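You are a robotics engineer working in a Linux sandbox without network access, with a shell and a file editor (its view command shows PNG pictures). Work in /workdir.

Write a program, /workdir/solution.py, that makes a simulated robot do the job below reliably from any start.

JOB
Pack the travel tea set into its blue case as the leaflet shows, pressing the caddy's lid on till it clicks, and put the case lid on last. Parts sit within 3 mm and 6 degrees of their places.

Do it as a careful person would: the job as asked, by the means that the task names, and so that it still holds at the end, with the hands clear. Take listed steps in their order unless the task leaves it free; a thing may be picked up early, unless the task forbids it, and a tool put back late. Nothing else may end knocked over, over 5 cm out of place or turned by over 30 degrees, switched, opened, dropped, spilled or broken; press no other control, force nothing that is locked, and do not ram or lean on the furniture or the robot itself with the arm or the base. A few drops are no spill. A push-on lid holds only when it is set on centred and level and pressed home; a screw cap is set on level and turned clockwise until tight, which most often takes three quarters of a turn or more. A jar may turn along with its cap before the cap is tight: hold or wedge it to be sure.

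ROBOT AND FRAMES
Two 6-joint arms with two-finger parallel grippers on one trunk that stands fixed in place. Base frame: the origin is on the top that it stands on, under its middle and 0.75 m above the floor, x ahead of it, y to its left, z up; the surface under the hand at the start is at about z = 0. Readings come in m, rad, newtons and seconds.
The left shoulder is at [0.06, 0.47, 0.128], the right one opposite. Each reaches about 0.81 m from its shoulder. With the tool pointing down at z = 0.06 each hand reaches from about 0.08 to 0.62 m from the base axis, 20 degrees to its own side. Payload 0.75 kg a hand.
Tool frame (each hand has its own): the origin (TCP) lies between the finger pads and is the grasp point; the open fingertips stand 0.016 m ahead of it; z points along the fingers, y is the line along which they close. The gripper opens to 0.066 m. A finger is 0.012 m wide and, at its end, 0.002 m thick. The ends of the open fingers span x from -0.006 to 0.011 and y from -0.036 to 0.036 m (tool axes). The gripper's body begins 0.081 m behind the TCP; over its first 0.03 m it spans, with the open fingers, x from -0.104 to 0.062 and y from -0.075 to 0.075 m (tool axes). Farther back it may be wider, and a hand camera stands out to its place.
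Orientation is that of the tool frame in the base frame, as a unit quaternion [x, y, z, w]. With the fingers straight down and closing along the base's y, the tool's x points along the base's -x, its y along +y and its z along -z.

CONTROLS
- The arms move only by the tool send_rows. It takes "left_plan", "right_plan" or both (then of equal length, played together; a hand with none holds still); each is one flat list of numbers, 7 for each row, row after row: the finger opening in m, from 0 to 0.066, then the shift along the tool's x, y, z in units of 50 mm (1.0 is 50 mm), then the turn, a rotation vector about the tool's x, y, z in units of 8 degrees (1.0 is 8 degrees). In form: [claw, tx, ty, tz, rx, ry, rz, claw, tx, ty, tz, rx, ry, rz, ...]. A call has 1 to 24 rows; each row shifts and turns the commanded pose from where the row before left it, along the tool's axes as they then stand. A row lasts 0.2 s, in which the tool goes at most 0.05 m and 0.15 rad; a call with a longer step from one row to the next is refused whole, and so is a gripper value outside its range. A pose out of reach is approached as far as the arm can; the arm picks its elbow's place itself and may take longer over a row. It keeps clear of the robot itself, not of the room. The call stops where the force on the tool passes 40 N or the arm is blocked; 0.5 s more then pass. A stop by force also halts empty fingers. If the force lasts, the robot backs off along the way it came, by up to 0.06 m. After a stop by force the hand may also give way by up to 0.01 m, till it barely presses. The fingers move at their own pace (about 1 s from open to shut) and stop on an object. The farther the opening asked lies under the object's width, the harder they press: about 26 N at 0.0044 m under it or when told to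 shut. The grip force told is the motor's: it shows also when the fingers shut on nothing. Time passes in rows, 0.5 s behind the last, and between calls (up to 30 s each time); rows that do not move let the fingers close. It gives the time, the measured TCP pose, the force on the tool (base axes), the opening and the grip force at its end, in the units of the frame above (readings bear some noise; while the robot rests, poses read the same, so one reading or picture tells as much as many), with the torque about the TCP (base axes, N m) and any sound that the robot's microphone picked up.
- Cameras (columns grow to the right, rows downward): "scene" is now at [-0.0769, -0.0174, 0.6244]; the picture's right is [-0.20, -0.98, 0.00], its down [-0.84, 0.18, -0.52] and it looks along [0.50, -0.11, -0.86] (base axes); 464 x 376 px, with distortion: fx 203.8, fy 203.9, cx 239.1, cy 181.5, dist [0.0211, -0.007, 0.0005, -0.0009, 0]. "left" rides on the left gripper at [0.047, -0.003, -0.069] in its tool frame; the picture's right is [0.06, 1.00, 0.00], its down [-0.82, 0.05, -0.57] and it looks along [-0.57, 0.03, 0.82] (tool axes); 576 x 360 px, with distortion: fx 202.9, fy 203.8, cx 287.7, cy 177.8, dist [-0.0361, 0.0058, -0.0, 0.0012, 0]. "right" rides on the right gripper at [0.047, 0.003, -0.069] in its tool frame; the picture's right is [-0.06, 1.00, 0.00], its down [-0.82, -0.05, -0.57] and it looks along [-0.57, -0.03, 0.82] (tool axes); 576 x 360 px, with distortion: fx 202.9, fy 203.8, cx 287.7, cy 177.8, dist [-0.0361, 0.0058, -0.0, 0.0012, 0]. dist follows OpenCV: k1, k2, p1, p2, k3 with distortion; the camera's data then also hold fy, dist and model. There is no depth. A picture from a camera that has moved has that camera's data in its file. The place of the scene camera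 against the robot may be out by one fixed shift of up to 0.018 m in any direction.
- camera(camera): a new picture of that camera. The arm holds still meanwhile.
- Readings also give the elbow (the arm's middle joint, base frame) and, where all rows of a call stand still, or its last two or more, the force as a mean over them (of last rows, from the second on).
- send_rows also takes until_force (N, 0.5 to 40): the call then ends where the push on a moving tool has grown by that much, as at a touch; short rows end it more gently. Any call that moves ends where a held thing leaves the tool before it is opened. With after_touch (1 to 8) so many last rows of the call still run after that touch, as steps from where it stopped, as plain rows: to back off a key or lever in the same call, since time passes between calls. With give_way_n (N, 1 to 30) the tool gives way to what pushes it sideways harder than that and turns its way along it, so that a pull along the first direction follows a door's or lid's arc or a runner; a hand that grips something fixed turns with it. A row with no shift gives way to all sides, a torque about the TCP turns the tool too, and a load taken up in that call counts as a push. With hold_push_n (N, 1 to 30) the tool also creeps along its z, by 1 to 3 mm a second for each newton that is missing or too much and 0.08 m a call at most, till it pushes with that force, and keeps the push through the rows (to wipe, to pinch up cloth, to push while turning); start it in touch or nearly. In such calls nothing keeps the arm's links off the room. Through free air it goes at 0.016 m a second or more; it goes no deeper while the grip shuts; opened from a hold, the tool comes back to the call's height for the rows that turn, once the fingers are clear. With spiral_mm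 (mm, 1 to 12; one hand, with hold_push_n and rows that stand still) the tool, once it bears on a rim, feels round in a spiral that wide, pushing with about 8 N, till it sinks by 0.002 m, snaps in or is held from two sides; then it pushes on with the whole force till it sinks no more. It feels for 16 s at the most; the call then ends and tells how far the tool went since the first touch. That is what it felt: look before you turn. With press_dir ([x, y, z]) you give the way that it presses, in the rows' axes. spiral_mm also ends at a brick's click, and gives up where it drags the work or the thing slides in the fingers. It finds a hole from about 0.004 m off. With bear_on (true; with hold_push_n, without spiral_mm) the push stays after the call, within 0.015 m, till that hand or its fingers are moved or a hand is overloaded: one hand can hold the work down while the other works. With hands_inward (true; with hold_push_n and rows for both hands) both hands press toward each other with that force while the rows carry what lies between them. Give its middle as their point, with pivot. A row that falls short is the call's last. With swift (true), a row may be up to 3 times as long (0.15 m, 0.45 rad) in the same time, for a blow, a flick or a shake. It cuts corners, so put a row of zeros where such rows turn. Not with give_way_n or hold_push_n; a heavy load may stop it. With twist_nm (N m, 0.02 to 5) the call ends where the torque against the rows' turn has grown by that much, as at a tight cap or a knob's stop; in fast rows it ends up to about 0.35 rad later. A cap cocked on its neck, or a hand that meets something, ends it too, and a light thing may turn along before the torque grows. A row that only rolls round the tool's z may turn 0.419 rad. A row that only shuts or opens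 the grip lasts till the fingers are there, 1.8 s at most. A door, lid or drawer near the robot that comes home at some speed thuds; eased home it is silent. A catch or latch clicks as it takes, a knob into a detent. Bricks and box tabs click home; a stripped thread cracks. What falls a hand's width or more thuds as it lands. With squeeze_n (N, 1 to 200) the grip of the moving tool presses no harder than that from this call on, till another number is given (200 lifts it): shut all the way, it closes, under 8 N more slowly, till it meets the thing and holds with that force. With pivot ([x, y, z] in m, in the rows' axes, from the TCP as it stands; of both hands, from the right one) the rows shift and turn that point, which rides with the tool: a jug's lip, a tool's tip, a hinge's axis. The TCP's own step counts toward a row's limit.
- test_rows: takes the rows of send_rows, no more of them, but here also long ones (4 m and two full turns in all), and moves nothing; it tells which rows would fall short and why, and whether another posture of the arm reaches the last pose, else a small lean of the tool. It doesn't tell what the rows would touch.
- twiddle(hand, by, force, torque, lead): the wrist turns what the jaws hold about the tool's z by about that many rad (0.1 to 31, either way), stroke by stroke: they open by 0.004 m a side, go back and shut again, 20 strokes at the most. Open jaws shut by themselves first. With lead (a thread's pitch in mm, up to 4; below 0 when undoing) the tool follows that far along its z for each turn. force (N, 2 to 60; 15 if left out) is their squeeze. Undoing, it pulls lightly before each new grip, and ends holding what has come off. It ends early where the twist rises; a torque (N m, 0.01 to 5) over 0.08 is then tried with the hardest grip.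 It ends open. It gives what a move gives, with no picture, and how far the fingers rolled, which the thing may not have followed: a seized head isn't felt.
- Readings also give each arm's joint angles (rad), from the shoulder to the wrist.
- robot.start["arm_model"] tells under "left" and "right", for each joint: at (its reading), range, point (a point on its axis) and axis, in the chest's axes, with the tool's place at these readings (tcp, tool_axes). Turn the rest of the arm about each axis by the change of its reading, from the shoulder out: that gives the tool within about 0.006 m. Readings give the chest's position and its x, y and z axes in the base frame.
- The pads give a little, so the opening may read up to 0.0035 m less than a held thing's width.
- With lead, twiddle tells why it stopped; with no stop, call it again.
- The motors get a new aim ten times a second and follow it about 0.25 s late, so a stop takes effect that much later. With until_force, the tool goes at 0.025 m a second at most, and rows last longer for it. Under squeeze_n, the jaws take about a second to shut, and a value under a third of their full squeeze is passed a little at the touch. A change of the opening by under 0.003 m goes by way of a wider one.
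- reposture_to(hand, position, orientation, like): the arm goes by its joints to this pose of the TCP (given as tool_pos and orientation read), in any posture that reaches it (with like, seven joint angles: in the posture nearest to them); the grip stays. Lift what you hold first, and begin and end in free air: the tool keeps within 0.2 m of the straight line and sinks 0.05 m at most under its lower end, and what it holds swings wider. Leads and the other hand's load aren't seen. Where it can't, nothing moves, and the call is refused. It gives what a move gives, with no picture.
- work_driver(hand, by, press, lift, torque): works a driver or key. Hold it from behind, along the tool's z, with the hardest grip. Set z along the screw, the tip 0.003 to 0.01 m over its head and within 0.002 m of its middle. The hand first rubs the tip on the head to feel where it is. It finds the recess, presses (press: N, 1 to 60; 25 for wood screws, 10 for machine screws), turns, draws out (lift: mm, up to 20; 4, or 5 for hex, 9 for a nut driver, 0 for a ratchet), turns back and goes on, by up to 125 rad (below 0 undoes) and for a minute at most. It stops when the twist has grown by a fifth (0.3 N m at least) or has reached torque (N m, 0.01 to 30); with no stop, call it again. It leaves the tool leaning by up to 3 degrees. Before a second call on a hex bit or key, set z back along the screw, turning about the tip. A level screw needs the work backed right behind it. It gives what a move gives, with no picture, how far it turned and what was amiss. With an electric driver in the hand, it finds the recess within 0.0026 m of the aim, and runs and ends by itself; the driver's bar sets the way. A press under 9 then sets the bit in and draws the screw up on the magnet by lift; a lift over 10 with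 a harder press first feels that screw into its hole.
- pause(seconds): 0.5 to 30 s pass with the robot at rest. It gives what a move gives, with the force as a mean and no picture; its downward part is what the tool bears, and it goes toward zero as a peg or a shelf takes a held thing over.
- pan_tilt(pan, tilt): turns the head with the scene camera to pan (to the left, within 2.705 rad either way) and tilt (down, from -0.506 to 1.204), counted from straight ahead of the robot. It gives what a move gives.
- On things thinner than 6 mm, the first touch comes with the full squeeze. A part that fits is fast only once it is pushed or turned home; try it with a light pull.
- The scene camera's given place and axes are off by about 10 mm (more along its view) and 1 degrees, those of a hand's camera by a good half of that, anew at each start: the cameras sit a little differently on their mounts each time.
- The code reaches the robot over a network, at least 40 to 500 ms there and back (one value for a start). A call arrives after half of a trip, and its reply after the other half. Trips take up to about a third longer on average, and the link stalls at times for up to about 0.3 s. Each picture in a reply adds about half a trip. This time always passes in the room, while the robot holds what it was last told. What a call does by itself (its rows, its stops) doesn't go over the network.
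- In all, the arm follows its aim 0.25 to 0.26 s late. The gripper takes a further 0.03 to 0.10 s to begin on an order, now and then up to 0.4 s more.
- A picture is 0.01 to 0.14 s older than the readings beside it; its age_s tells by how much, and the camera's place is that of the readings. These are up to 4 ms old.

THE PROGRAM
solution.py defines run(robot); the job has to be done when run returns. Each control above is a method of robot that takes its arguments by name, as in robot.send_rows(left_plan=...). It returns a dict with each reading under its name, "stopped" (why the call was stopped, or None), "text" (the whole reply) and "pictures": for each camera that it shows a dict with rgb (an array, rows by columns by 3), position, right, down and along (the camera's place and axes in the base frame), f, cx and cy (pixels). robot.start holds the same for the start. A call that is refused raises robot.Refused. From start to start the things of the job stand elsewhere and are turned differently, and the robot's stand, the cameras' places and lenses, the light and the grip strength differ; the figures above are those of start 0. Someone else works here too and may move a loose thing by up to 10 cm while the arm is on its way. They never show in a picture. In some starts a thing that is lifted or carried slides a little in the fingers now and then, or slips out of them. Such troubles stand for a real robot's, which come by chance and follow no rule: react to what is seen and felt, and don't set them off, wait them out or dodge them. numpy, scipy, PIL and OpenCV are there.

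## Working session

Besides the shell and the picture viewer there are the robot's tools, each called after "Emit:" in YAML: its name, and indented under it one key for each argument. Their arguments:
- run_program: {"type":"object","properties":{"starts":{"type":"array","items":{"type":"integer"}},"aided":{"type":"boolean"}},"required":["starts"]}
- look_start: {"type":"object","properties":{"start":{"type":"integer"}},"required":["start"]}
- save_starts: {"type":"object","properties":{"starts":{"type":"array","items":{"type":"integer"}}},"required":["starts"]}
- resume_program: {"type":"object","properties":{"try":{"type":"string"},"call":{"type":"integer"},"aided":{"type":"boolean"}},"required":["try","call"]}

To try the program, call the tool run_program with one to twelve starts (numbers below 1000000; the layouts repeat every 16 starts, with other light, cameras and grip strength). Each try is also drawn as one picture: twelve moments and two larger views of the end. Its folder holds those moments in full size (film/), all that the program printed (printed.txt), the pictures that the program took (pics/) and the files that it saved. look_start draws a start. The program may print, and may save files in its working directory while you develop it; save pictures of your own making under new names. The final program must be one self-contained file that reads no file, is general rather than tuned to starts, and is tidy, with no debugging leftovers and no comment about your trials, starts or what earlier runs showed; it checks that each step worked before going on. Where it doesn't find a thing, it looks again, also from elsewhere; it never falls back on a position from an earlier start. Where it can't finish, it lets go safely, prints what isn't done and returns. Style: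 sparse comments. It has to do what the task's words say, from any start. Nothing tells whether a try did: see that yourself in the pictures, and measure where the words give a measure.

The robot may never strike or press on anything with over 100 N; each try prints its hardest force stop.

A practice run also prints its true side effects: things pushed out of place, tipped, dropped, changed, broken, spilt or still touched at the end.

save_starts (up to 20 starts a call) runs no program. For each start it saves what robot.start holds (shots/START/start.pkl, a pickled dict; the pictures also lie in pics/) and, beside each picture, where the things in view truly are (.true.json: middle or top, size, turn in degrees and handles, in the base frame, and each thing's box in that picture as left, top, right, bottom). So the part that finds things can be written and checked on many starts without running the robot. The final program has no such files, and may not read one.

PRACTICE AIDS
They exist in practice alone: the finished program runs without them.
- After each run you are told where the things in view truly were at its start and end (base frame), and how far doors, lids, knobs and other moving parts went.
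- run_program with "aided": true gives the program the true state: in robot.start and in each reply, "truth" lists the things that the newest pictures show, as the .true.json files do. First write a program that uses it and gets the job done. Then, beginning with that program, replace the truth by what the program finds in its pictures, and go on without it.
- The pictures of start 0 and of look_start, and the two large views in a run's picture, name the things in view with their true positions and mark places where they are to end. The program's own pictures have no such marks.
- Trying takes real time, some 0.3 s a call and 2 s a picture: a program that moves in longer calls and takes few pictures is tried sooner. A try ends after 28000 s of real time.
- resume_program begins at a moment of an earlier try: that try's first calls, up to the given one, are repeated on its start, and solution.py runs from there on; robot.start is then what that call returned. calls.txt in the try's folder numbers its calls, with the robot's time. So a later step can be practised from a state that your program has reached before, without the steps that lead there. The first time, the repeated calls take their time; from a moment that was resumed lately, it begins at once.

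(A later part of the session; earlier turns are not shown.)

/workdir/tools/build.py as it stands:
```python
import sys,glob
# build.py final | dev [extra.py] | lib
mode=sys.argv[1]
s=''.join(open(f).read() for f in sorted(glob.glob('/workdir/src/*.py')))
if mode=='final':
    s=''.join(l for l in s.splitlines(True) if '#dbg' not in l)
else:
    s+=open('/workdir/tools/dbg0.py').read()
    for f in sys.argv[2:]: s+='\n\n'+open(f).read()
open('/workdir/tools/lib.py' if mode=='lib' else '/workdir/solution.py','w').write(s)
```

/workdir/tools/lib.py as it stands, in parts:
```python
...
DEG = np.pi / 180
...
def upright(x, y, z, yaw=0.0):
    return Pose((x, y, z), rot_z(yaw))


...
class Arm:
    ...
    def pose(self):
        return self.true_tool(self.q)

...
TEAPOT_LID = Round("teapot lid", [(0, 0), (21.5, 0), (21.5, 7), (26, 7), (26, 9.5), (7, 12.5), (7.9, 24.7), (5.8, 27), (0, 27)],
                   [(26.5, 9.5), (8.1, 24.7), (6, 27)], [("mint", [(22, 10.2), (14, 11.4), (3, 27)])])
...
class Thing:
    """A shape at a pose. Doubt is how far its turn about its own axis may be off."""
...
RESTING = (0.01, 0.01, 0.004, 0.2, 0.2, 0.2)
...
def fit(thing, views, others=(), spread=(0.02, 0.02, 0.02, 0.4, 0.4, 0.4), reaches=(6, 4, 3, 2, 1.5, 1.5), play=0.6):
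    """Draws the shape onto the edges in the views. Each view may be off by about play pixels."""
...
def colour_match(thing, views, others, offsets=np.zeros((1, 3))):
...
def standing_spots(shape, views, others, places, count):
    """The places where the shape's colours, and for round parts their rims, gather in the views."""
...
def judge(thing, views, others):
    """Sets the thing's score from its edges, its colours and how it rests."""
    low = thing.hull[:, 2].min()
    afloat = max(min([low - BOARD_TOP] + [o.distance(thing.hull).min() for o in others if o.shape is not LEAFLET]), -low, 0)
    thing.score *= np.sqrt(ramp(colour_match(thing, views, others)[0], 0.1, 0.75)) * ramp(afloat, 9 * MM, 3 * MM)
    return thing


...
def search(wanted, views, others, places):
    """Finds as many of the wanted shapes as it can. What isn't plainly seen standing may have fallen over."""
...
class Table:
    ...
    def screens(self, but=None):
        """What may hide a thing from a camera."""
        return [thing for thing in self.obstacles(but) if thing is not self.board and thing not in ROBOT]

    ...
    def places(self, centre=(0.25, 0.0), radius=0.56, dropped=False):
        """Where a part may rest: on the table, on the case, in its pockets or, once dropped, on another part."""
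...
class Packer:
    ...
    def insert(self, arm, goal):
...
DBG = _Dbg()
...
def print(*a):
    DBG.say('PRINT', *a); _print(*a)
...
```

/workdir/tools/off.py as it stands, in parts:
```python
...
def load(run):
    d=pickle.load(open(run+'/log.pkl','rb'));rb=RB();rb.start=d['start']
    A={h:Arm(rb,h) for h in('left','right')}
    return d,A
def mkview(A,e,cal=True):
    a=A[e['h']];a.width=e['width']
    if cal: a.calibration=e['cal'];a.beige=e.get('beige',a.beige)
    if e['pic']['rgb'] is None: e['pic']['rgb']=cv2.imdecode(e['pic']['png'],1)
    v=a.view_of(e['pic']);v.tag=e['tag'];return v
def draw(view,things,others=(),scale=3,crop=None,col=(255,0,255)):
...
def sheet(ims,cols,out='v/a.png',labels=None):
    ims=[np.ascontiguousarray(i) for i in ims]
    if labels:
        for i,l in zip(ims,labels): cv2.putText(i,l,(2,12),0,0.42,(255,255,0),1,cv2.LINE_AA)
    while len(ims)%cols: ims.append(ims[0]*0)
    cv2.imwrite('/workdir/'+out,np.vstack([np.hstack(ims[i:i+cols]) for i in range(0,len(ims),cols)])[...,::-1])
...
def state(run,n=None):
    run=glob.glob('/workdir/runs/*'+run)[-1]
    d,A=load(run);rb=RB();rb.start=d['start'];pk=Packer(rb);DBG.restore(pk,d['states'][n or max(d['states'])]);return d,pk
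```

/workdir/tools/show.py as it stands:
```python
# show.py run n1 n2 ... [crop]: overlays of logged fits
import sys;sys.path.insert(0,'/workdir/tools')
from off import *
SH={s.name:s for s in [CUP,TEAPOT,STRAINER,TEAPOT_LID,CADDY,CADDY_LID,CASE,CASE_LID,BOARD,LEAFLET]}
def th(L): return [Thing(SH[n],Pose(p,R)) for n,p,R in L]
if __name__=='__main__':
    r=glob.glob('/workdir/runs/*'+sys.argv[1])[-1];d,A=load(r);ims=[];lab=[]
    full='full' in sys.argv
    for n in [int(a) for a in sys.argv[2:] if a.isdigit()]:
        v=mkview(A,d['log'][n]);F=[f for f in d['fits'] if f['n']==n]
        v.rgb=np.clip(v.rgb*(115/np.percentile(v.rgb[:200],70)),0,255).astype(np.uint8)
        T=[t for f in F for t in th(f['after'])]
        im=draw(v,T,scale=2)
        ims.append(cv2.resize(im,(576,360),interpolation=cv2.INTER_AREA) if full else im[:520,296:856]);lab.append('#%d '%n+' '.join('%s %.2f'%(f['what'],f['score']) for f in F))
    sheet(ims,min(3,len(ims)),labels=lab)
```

```bash
cd /workdir && cat > /tmp/t2.py <<'E'
import sys;sys.path.insert(0,'/workdir/tools')
from off import *
d,pk=state('018_start27',121);T=pk.table;A={a.name:a for a in pk.arms}
ids=[29,30,31]
V=[mkview(A,d['log'][i]) for i in ids]
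P=T.places((.29,.085),.16,True);F=search([TEAPOT_LID],V,T.screens(),P)
print(F,[((c.middle*1000).round(),round(c.pose.tilt/DEG),round(c.score,2)) for c in DBG.cands])
print([s*1000 for s in standing_spots(TEAPOT_LID,V,T.screens(),P,5)])
g=Thing(TEAPOT_LID,upright(.292+T.case.pose.p[0]-.35,.083+T.case.pose.p[1]-.01,.037))
f=fit(g,V,T.screens(),RESTING);print(f.score,f.pose.p*1000,f.pose.tilt/DEG,colour_match(f,V,T.screens()),judge(f,V,T.screens()).score)
sheet([draw(v,[f],T.screens(),scale=1) for v in V],3)
E
python3 /tmp/t2.py
```

```text
[] [(array([288.0,  85.0,  47.0]), 0, np.float64(0.62)), (array([288.0,  85.0,  46.0]), 0, np.float64(0.62)), (array([352.0,  89.0,  55.0]), 2, np.float64(0.14)), (array([288.0,  85.0,  45.0]), 0, np.float64(0.61)), (array([209.0,   1.0,  60.0]), 29, np.float64(0.08)), (array([288.0,  85.0,  46.0]), 0, np.float64(0.53)), (array([288.0,  85.0,  46.0]), 0, np.float64(0.53)), (array([288.0,  85.0,  46.0]), 0, np.float64(0.53)), (array([288.0,  85.0,  46.0]), 0, np.float64(0.53))]
[array([290.0,  85.0,  32.0]), array([290.0,  85.0,  17.4]), array([350.0,  91.0,  32.0]), array([272.0,  97.0,   0.0]), array([206.0,  -5.0,  43.3])]
0.6213003938664603 [288.5  85.1  33.1] 0.16327869771794398 [1.0] 0.6213003938664603
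```

View /workdir/v/a.png

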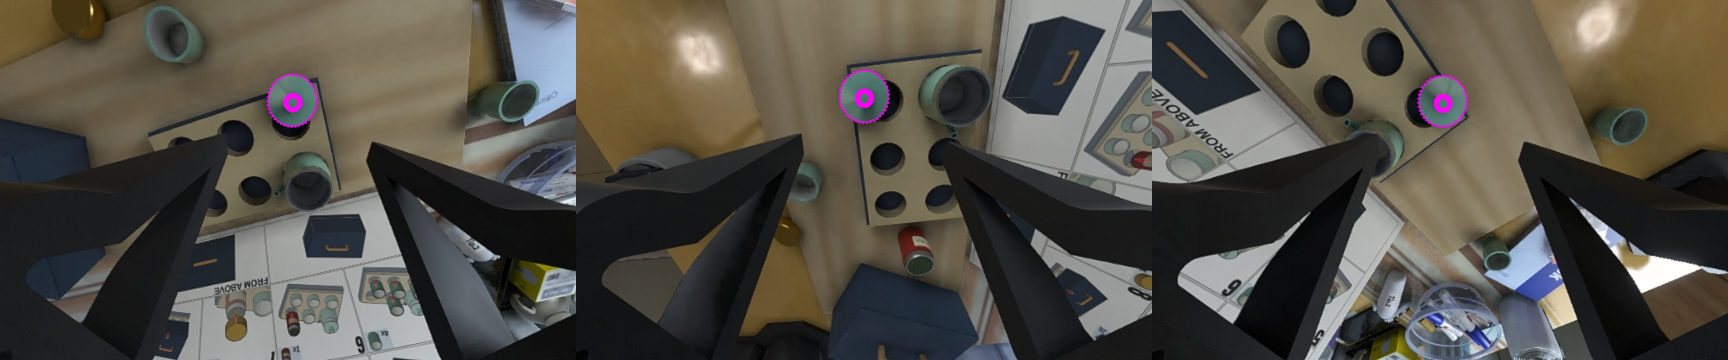

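```bash
cd /workdir && f() { awk "/$2/{f=1} f" runs/018_start$1/debug.txt | grep -v -E "  down|  free|checkpoint|hover|  level" | cut -c1-140 | head -$3; }; echo == 23; f 23 "DROP cup" 30; echo == 25; f 25 "DROP teapot" 60
```

```text
== 23
 404 DROP cup 0.19 [232.4  75.3  74.9]
 408 PRINT the cup slipped out of the fingers
 429   discover
 465   #61 set cup s=0.40 n=36 [-2.6 -1.8  6.4] [ 0.0 -0.0  0.0]
 465   #61 case case s=0.45 n=318 [-0.1 -0.6  0.6] [-0.3  0.7  0.1]
 465   seated [-2.7 -1.1  5.0] 0.79 0.00
 465   discover cup:0.25 [73.5  7.7 25.5]
 465 PLAN cup at [125.4 302.4  46.0] tilt 161 left cost 12.4 pitch 45 yaw -129->-120 RELAY
 483   #69 look cup s=0.57 n=0 [-3.5 -3.8 -5.9] [155.5 -42.6  -0.0]
 483 PRINT the cup is turned otherwise than it seemed
 483 PLAN cup at [123.6 304.8   1.2] tilt 0 left cost 2.1 pitch 0 yaw 60->31 direct
 492   #70 look cup s=0.72 n=83 [ 0.4  0.8 -0.5] [ 2.2  0.3 -0.0]
 494   #71 look cup s=0.71 n=160 [-0.1  0.1  0.7] [0.3 0.1 0.0]
 501   grasp error [-0.2  0.6  0.1] width 43.20 24.40
 502   #72 hand cup s=0.62 n=57 [-0.3 -0.2  1.0] [-0.8  0.2 -0.0] [3.1 0.2 4.1]
 508   #73 hand cup s=0.67 n=61 [ 0.0 -0.0 -0.1] [ 0.0 -0.1  0.0] [3.1 0.2 4.2]
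 508   #73 case case s=0.41 n=158 [-0.1  1.0  0.1] [ 0.1  0.7 -0.1]
 511   #74 hand cup s=0.65 n=61 [-0.0  0.0 -0.0] [0.1 0.0 0.0] [3.1 0.2 4.2]
 511   #74 case case s=0.41 n=150 [0.1 1.2 0.2] [ 0.1  0.6 -0.1]
 519   left 7.11
 526   #75 set cup s=0.70 n=84 [ 0.4  0.2 -1.3] [ 0.0 -0.3 -0.0]
 526   #75 case case s=0.43 n=259 [0.1 0.6 0.1] [0.1 0.2 0.0]
 526   seated [ 0.2  0.1 -1.6] 0.27 0.00
 526 PRINT neither hand can get the cup to its place
 544   #78 set cup s=0.35 n=36 [-1.2  5.8  5.3] [-0.0 -0.0  0.0]
 544   #78 case case s=0.40 n=297 [ 0.1 -0.6  0.1] [ 0.2  0.3 -0.0]
 544   seated [-1.3  6.4  5.2] 0.33 0.00
 544   discover
 578   #78 set cup s=0.34 n=40 [-0.2  0.1 -4.1] [-4.4 -1.7  0.0]
 578   #78 case case s=0.40 n=296 [-0.0 -0.0  0.1] [0.2 0.3 0.0]
== 25
 117 DROP teapot 0.16 [384.8 177.6  73.7]
 121 PRINT the teapot slipped out of the fingers
 139   discover teapot:0.38 [388.7 201.4  38.6]
 139 PLAN teapot at [388.8 202.1  36.6] tilt 89 left cost 12.4 pitch 30 yaw -85->-135 RELAY
 152   #20 look teapot s=0.13 n=0 [ 9.5 24.3  1.5] [93.0 -6.6  2.0]
 152   discover teapot:0.33 [438.2 145.4  38.6]
 152 PRINT the teapot is not where it was
 152 PLAN teapot at [438.2 145.1  38.6] tilt 89 left cost 15.5 pitch 30 yaw -108->-135 RELAY
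 158   #21 look teapot s=0.21 n=49 [-3.1  3.0  0.7] [-0.0 -1.3  0.3]
 158   discover
 158 PRINT the teapot is not where it was
 175   discover teapot:0.29 [457.9 201.0  34.7]
 175 PLAN teapot at [457.9 200.9  34.5] tilt 84 left cost 31.5 pitch -60 yaw -99->30 RELAY
 188   #25 look teapot s=0.40 n=64 [ 0.1 -0.5  1.7] [ 8.2  3.6 -0.0]
 190   #26 look teapot s=0.45 n=114 [0.4 1.8 0.7] [ 4.9 -0.6  1.3]
 205   grasp error [0.4 1.0 0.9] width 56.00 22.80
 206   #27 hand teapot s=0.28 n=18 [-0.3 -0.5  3.5] [-3.7  0.2 -6.0] [3.0 0.3 4.9]
 218   #28 hand teapot s=0.27 n=18 [-0.0 -0.1  0.3] [-0.3 -1.6  0.1] [3.0 0.4 4.5]
 232   #29 look teapot s=0.20 n=0 [ 5.6 -3.4 -3.6] [ -2.9 -17.1  -0.0]
 232   discover
 232 PRINT the teapot is not where it was
 241   discover
 274   discover
 304   discover
 304 PRINT the teapot is not to be found
 328   discover teapot:0.35 [194.8  27.4  60.2]
 328 PLAN teapot at [194.7  27.4  60.2] tilt 175 left cost 12.1 pitch -45 yaw 28->60 RELAY
 339   #48 look teapot s=0.33 n=0 [1.3 3.0 5.4] [ 121.7 -125.0    0.1]
 339 PRINT the teapot is turned otherwise than it seemed
 339 PLAN teapot at [198.0  32.2   9.5] tilt 0 left cost 0.9 pitch 0 yaw 54->-59 direct
 342   #49 look teapot s=0.30 n=45 [0.3 0.3 1.0] [-0.1 -0.0 -3.9]
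 344   #50 look teapot s=0.32 n=92 [-0.1 -0.1 -0.3] [-0.1 -0.1 -1.1]
 354   grasp error [-0.4 -0.0  0.3] width 56.30 22.10
 356   #51 hand teapot s=0.25 n=28 [-1.0 -0.6  0.5] [ 3.1 -5.8 29.3] [4.3 0.4 7.8]
 363   #52 hand teapot s=0.34 n=39 [ 0.0 -1.2 -1.5] [ 6.3 -0.2 -3.3] [1.9 0.3 9.1]
 363   #52 case case s=0.68 n=193 [-0.2  0.4  0.0] [ 0.1 -0.1 -0.1]
 366   #53 hand teapot s=0.38 n=42 [-0.0  0.0  0.0] [0.0 0.0 5.0] [1.9 0.3 9.1]
 366   #53 case case s=0.71 n=192 [-0.0 -0.2  0.4] [ 0.0 -0.0 -0.1]
 375   left 16.38
 377   #54 hand teapot s=0.39 n=43 [-0.0 -0.1  0.1] [-2.4 -0.0 -2.7] [2.2 0.2 9.0]
 377   #54 case case s=0.70 n=193 [-0.2  0.1  0.1] [ 0.1  0.0 -0.1]
 380   #55 hand teapot s=0.38 n=42 [ 0.0 -0.0 -0.0] [-0.0 -0.0 -2.8] [2.2 0.3 9.0]
 380   #55 case case s=0.65 n=181 [-0.3  0.1  0.0] [-0.1  0.0 -0.0]
 390   left 14.15
 392   #56 hand teapot s=0.43 n=47 [ 0.1 -0.4  0.3] [-7.3 -0.5 -1.0] [2.9 0.4 8.9]
 392   #56 case case s=0.68 n=184 [-0.3  0.0 -0.1] [-0.0  0.0 -0.1]
 396   #57 hand teapot s=0.44 n=48 [-0.1 -0.0 -0.0] [-0.0  0.1  0.7] [2.9 0.3 8.9]
 396   #57 case case s=0.68 n=173 [-0.3  0.2  0.0] [ 0.1 -0.1 -0.1]
 409   left 5.58
 414   #58 hand teapot s=0.29 n=31 [-1.0  4.7  5.5] [ 2.1  4.3 -0.2] [8.0 0.4 4.1]
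 414   #58 case case s=0.72 n=185 [ 0.4 -3.0  0.1] [ 0.1 -0.1 -0.6]
 419   #59 hand teapot s=0.29 n=25 [0.5 0.3 3.5] [-13.2  -4.9   3.9] [10.8  0.6  1.2]
 419   #59 case case s=0.69 n=150 [-0.1  0.3 -0.2] [-0.0 -0.1  0.0]
 419 PRINT the teapot has shifted too far in the fingers
 422   #60 hand teapot s=0.26 n=29 [ 0.2  0.8 -3.3] [14.1 -4.3 -3.7] [8.3 0.3 4.0]
 440 PRINT Not packed: teapot, strainer, teapot lid, cup, cup, cup, cup, caddy, caddy lid, case lid
 440 PRINT real 838 s, cpu 118 s, 61 pictures, 176 calls, t=440
```

```bash
cd /workdir && f() { awk "/$2/{f=1} f" runs/018_start$1/debug.txt | grep -v -E "  down|  free|checkpoint|hover|  level" | cut -c1-140 | head -$3; }; echo == 24; f 24 "PLAN caddy at" 26; echo == 28; f 28 "DROP caddy" 22;  f 28 "DROP case lid" 70 | grep -v -E "audit|case case"
```

```text
== 24
 370 PLAN caddy at [137.5 191.7  23.6] tilt 90 left cost 12.2 pitch 30 yaw -9->150 RELAY
 379   #59 look caddy s=0.33 n=0 [11.1 -0.9 -3.4] [ -20.9 -173.5    6.6]
 379   discover
 379 PRINT the caddy is not where it was
 394   discover caddy:0.33 [ 75.5 200.8  26.8]
 394 PLAN caddy at [ 75.5 200.8  26.8] tilt 88 left cost 11.8 pitch 30 yaw 171->150 RELAY
 408   #63 look caddy s=0.57 n=0 [-1.9  1.1 -5.4] [ -27.6 -175.5    0.4]
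 408 PRINT the caddy is turned otherwise than it seemed
 408 PLAN caddy at [134.8 192.2  22.1] tilt 90 left cost 13.7 pitch 30 yaw -9->150 RELAY
 418   #64 look caddy s=0.23 n=0 [14.2 -0.2 -2.2] [ -17.4 -173.3   10.1]
 418   discover
 418 PRINT the caddy is not where it was
 426   discover caddy:0.38 [137.9 191.3  21.5]
 426 PLAN caddy at [137.9 191.3  21.5] tilt 89 left cost 15.0 pitch -50 yaw 171->-45 RELAY
 435   #67 look caddy s=0.56 n=96 [-0.7 -0.6  0.5] [-0.0 -0.2  0.2]
 436   #68 look caddy s=0.51 n=187 [-0.1 -0.0  0.1] [-0.0 -0.1 -0.0]
 446   grasp error [ 1.5 -0.2 -0.6] width 43.10 31.60
 447   #69 hand caddy s=0.57 n=57 [ 0.6 -0.3  0.5] [ 0.0 -0.0  0.1] [2.6 0.2 5.1]
 454   #70 hand caddy s=0.57 n=56 [ 1.5 -1.0 -2.7] [-1.8 -2.3 -0.0] [4.0 0.4 7.6]
 471   #71 look caddy s=0.56 n=78 [-0.4  1.2 -1.7] [-0.6 -0.6  0.0]
 480   #72 look caddy s=0.58 n=157 [-0.0 -0.1 -0.1] [ 0.1 -0.2 -0.0]
 480 PLAN caddy at [198.0 -79.8   8.5] tilt 0 right cost 0.0 pitch 0 yaw 26->-75 direct
 488   #73 look caddy s=0.67 n=94 [0.2 0.4 1.4] [ 0.2  0.1 -0.0]
 489   #74 look caddy s=0.67 n=181 [-0.1  0.1 -0.1] [0.1 0.1 0.0]
 498   grasp error [ 1.2 -0.0 -0.7] width 43.30 32.00
 499   #75 hand caddy s=0.61 n=0 [ 0.3  0.2 -1.0] [ 0.1  0.1 -0.0] [3.2 0.0 6.3]
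== 28
 479 DROP caddy 0.70 [ 371.4 -143.1   58.2]
 485   #73 hand caddy s=0.40 n=37 [-0.0  1.6  3.8] [12.0  0.8  0.1] [ 4.7 -0.1 -0.5]
 485   #73 case case s=0.41 n=192 [-0.2  0.2 -0.1] [-0.0 -0.5  0.1]
 489   #74 hand caddy s=0.45 n=44 [  0.1  -0.8 -11.0] [-0.1  0.5 -0.0] [ 3.0 -0.2 10.4]
 489   #74 case case s=0.38 n=152 [-0.9 -5.4 -2.0] [ 0.8 -0.6 -1.4]
 498   left 16.91
 499   #75 hand caddy s=0.61 n=34 [  0.3  -0.1 -13.7] [ 5.9 -1.6  0.1] [ 1.8  0.2 24.2]
 499   #75 case case s=0.44 n=216 [ 0.2 -5.1  0.2] [-0.0 -0.4 -0.2]
 502   #76 hand caddy s=0.60 n=33 [ 0.2 -0.4 -0.1] [-0.9 -0.1 -0.0] [ 1.9  0.1 24.3]
 502   #76 case case s=0.42 n=194 [-0.1 -0.1  0.1] [-0.0 -0.6  0.0]
 508   left 17.65
 509   #77 hand caddy s=0.60 n=33 [ 0.1 -0.1  0.1] [-0.3 -0.1 -0.0] [ 2.0  0.1 24.3]
 509   #77 case case s=0.39 n=199 [-0.1 -0.0  0.8] [ 0.3 -1.0  0.1]
 513   #78 hand caddy s=0.61 n=34 [-0.1  0.1 -0.1] [0.3 0.2 0.0] [ 1.9  0.1 24.4]
 513   #78 case case s=0.41 n=200 [-0.0  0.1  0.2] [ 0.1 -0.7 -0.0]
 518   left 17.46
 520   #79 hand caddy s=0.62 n=34 [ 0.0 -0.1 -0.1] [-0.2 -0.2 -0.0] [ 2.0  0.2 24.4]
 520   #79 case case s=0.42 n=204 [-0.1 -0.3  0.4] [ 0.1 -0.7  0.0]
 521   #80 hand caddy s=0.61 n=34 [ 0.1 -0.1  0.1] [-0.1 -0.2 -0.0] [ 2.0  0.1 24.4]
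 521   #80 case case s=0.38 n=188 [-0.1 -0.0  0.3] [ 0.2 -0.8  0.0]
 527   left 17.26
 528   #81 hand caddy s=0.62 n=34 [-0.1  0.0 -0.1] [ 0.0  0.1 -0.0] [ 2.0  0.1 24.4]
 692 DROP case lid 0.39 [ 316.0 -250.3  117.8]
 696 PRINT the case lid slipped out of the fingers
 715   discover
 749   discover case lid:0.34 [ 341.8 -274.9   27.2]
 758 PLAN case lid at [ 341.8 -274.9   27.2] tilt 6 right cost 0.9 pitch 9 yaw 25->-92 direct
 769   #122 look case lid s=0.41 n=45 [-0.3  0.1  0.2] [ 2.4 -1.6 -0.3]
 770   #123 look case lid s=0.17 n=87 [0.0 1.1 2.8] [0.3 1.3 0.1]
 770   discover
 770 PRINT the case lid is not where it was
 788   discover
 823   discover case lid:0.29 [ 324.4 -272.4   27.1]
 833 PLAN case lid at [ 324.4 -272.4   27.1] tilt 13 right cost 2.7 pitch -9 yaw 20->88 direct
 843   #137 look case lid s=0.28 n=30 [-1.6  0.2  1.8] [0.1 2.2 0.4]
 843   discover
 843 PRINT the case lid is not where it was
 860   discover
 892   discover case lid:0.31 [ 340.4 -269.6   28.2]
 902 PLAN case lid at [ 340.4 -269.6   28.2] tilt 10 right cost 4.2 pitch 0 yaw 23->-92 direct
 912   #151 look case lid s=0.41 n=45 [-1.8  0.9  0.5] [ 1.5 -0.3  0.0]
 914   #152 look case lid s=0.30 n=89 [0.7 1.6 3.2] [1.1 1.3 0.1]
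 918   grasp error [ 1.1  1.0 -2.7] width 7.90 32.40
 920   #153 hand case lid s=0.36 n=14 [-0.2 -0.5  0.3] [-0.9  1.4 -0.1] [ 2.5 -0.1 -3.2]
 926   #154 hand case lid s=0.34 n=13 [ 0.2 -0.0 -0.1] [-0.3 -0.1  0.5] [ 2.7  0.1 -3.1]
 926   #155 watch case lid s=0.13 n=17 [0.3 1.9 1.2] [ 0.3 -0.3 -1.0]
 937 PRINT the case lid caught on something
 946   #156 hand case lid s=0.33 n=13 [ 0.3 -0.3  0.4] [ 0.3 -0.4 -0.7] [ 3.2 -0.3 -3.6]
 957 PLAN case lid at [ 340.4 -263.5   34.4] tilt 13 right cost 6.6 pitch -9 yaw 21->88 direct
 967   #159 look case lid s=0.42 n=45 [ 1.3  2.8 -0.5] [3.3 0.8 1.0]
 969   #160 look case lid s=0.47 n=94 [2.8 2.8 0.6] [0.6 2.0 0.4]
 975   grasp error [-0.4 -0.4  1.2] width 9.20 32.90
 976   #161 hand case lid s=0.40 n=17 [ 0.2 -0.2  1.0] [-0.2  0.0 -0.0] [1.9 0.2 0.4]
 980   #162 hand case lid s=0.38 n=16 [-1.7  0.6 -1.8] [-2.5  2.0 -0.3] [-1.0 -0.1  2.7]
 980   #163 watch case lid s=0.09 n=14 [-2.5  1.8  6.9] [-0.6 -0.4 -0.5]
 986 PRINT the case lid caught on something
 993   #164 hand case lid s=0.36 n=16 [ -0.3   0.2 -11.9] [-1.1 -0.2 -0.0] [ 1.5 -2.0 13.9]
```

```bash
cd /workdir && python3 tools/show.py 018_start25 29 31 49 52 && cp v/a.png v/b.png && python3 tools/show.py 018_start24 59 61 64 && python3 - <<'E'
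import cv2,numpy as np
a=cv2.imread('/workdir/v/b.png');b=cv2.imread('/workdir/v/a.png')
a[520:,560:]=b[:,[*range(560),*range(1120,1680)]]
cv2.imwrite('/workdir/v/a.png',cv2.resize(a,None,fx=.8,fy=.8,interpolation=cv2.INTER_AREA))
E
```

```text
(no output)
```

View /workdir/v/a.png

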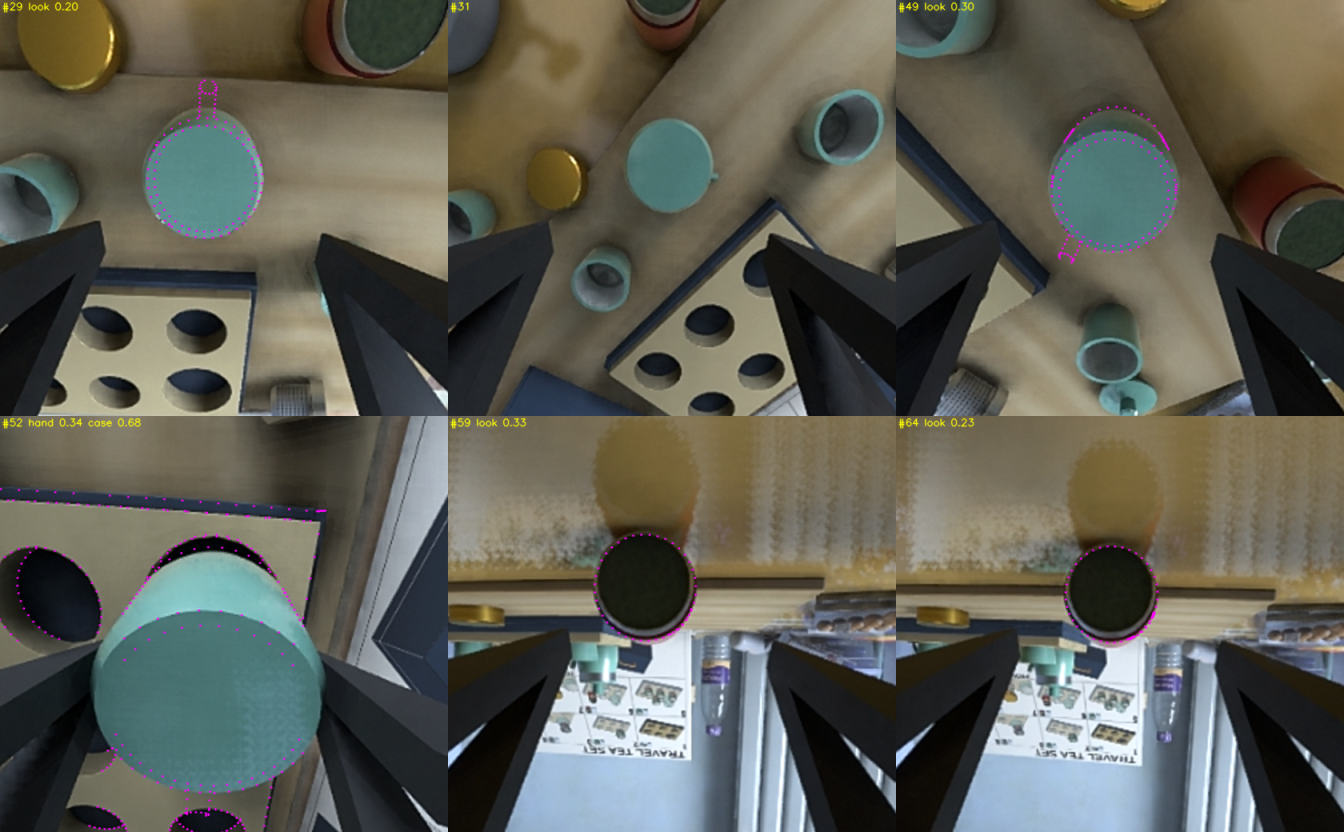

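```bash
cd /workdir && python3 - <<'E'
import pickle
d=pickle.load(open('runs/018_start28/log.pkl','rb'));last=None
for i,e in enumerate(d['log']):
    for t in e['truth'] or []:
        if t['name']=='blue case lid' and i>100 and (t['centre'],t['tilt'])!=last: print(i,round(e['t']),t['centre'],t['yaw'],t['tilt']);last=(t['centre'],t['tilt'])
print(list(d['states'])[-12:])
E
python3 tools/show.py 018_start28 108 109 110 122 155 163 full
```

```text
101 651 [0.316, -0.357, 0.069] 163.0 0
108 690 [0.315, -0.358, 0.086] 163.0 0
109 705 [0.342, -0.259, 0.098] -156.0 31
124 778 [0.343, -0.258, 0.098] -156.0 31
153 920 [0.341, -0.259, 0.118] -156.0 31
154 926 [0.366, -0.054, 0.185] 88.0 19
156 946 [0.344, -0.26, 0.117] -156.0 28
157 957 [0.347, -0.258, 0.098] -155.0 31
161 976 [0.346, -0.26, 0.115] -155.0 31
162 980 [0.343, -0.053, 0.178] -92.0 14
163 965 [0.344, -0.053, 0.178] -92.0 14
164 993 [0.347, -0.264, 0.118] -155.0 27
165 1005 [0.347, -0.264, 0.1] -155.0 28
198 1165 [0.347, -0.264, 0.119] -155.0 28
199 1172 [0.358, -0.052, 0.201] 88.0 7
200 1154 [0.357, -0.052, 0.201] 88.0 7
201 1185 [0.359, -0.055, 0.128] 89.0 9
203 1189 [0.35, -0.05, 0.118] 89.0 2
205 1154 [0.349, -0.05, 0.087] 88.0 0
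[418, 420, 459, 464, 493, 516, 552, 586, 653, 689, 698, 732]
```

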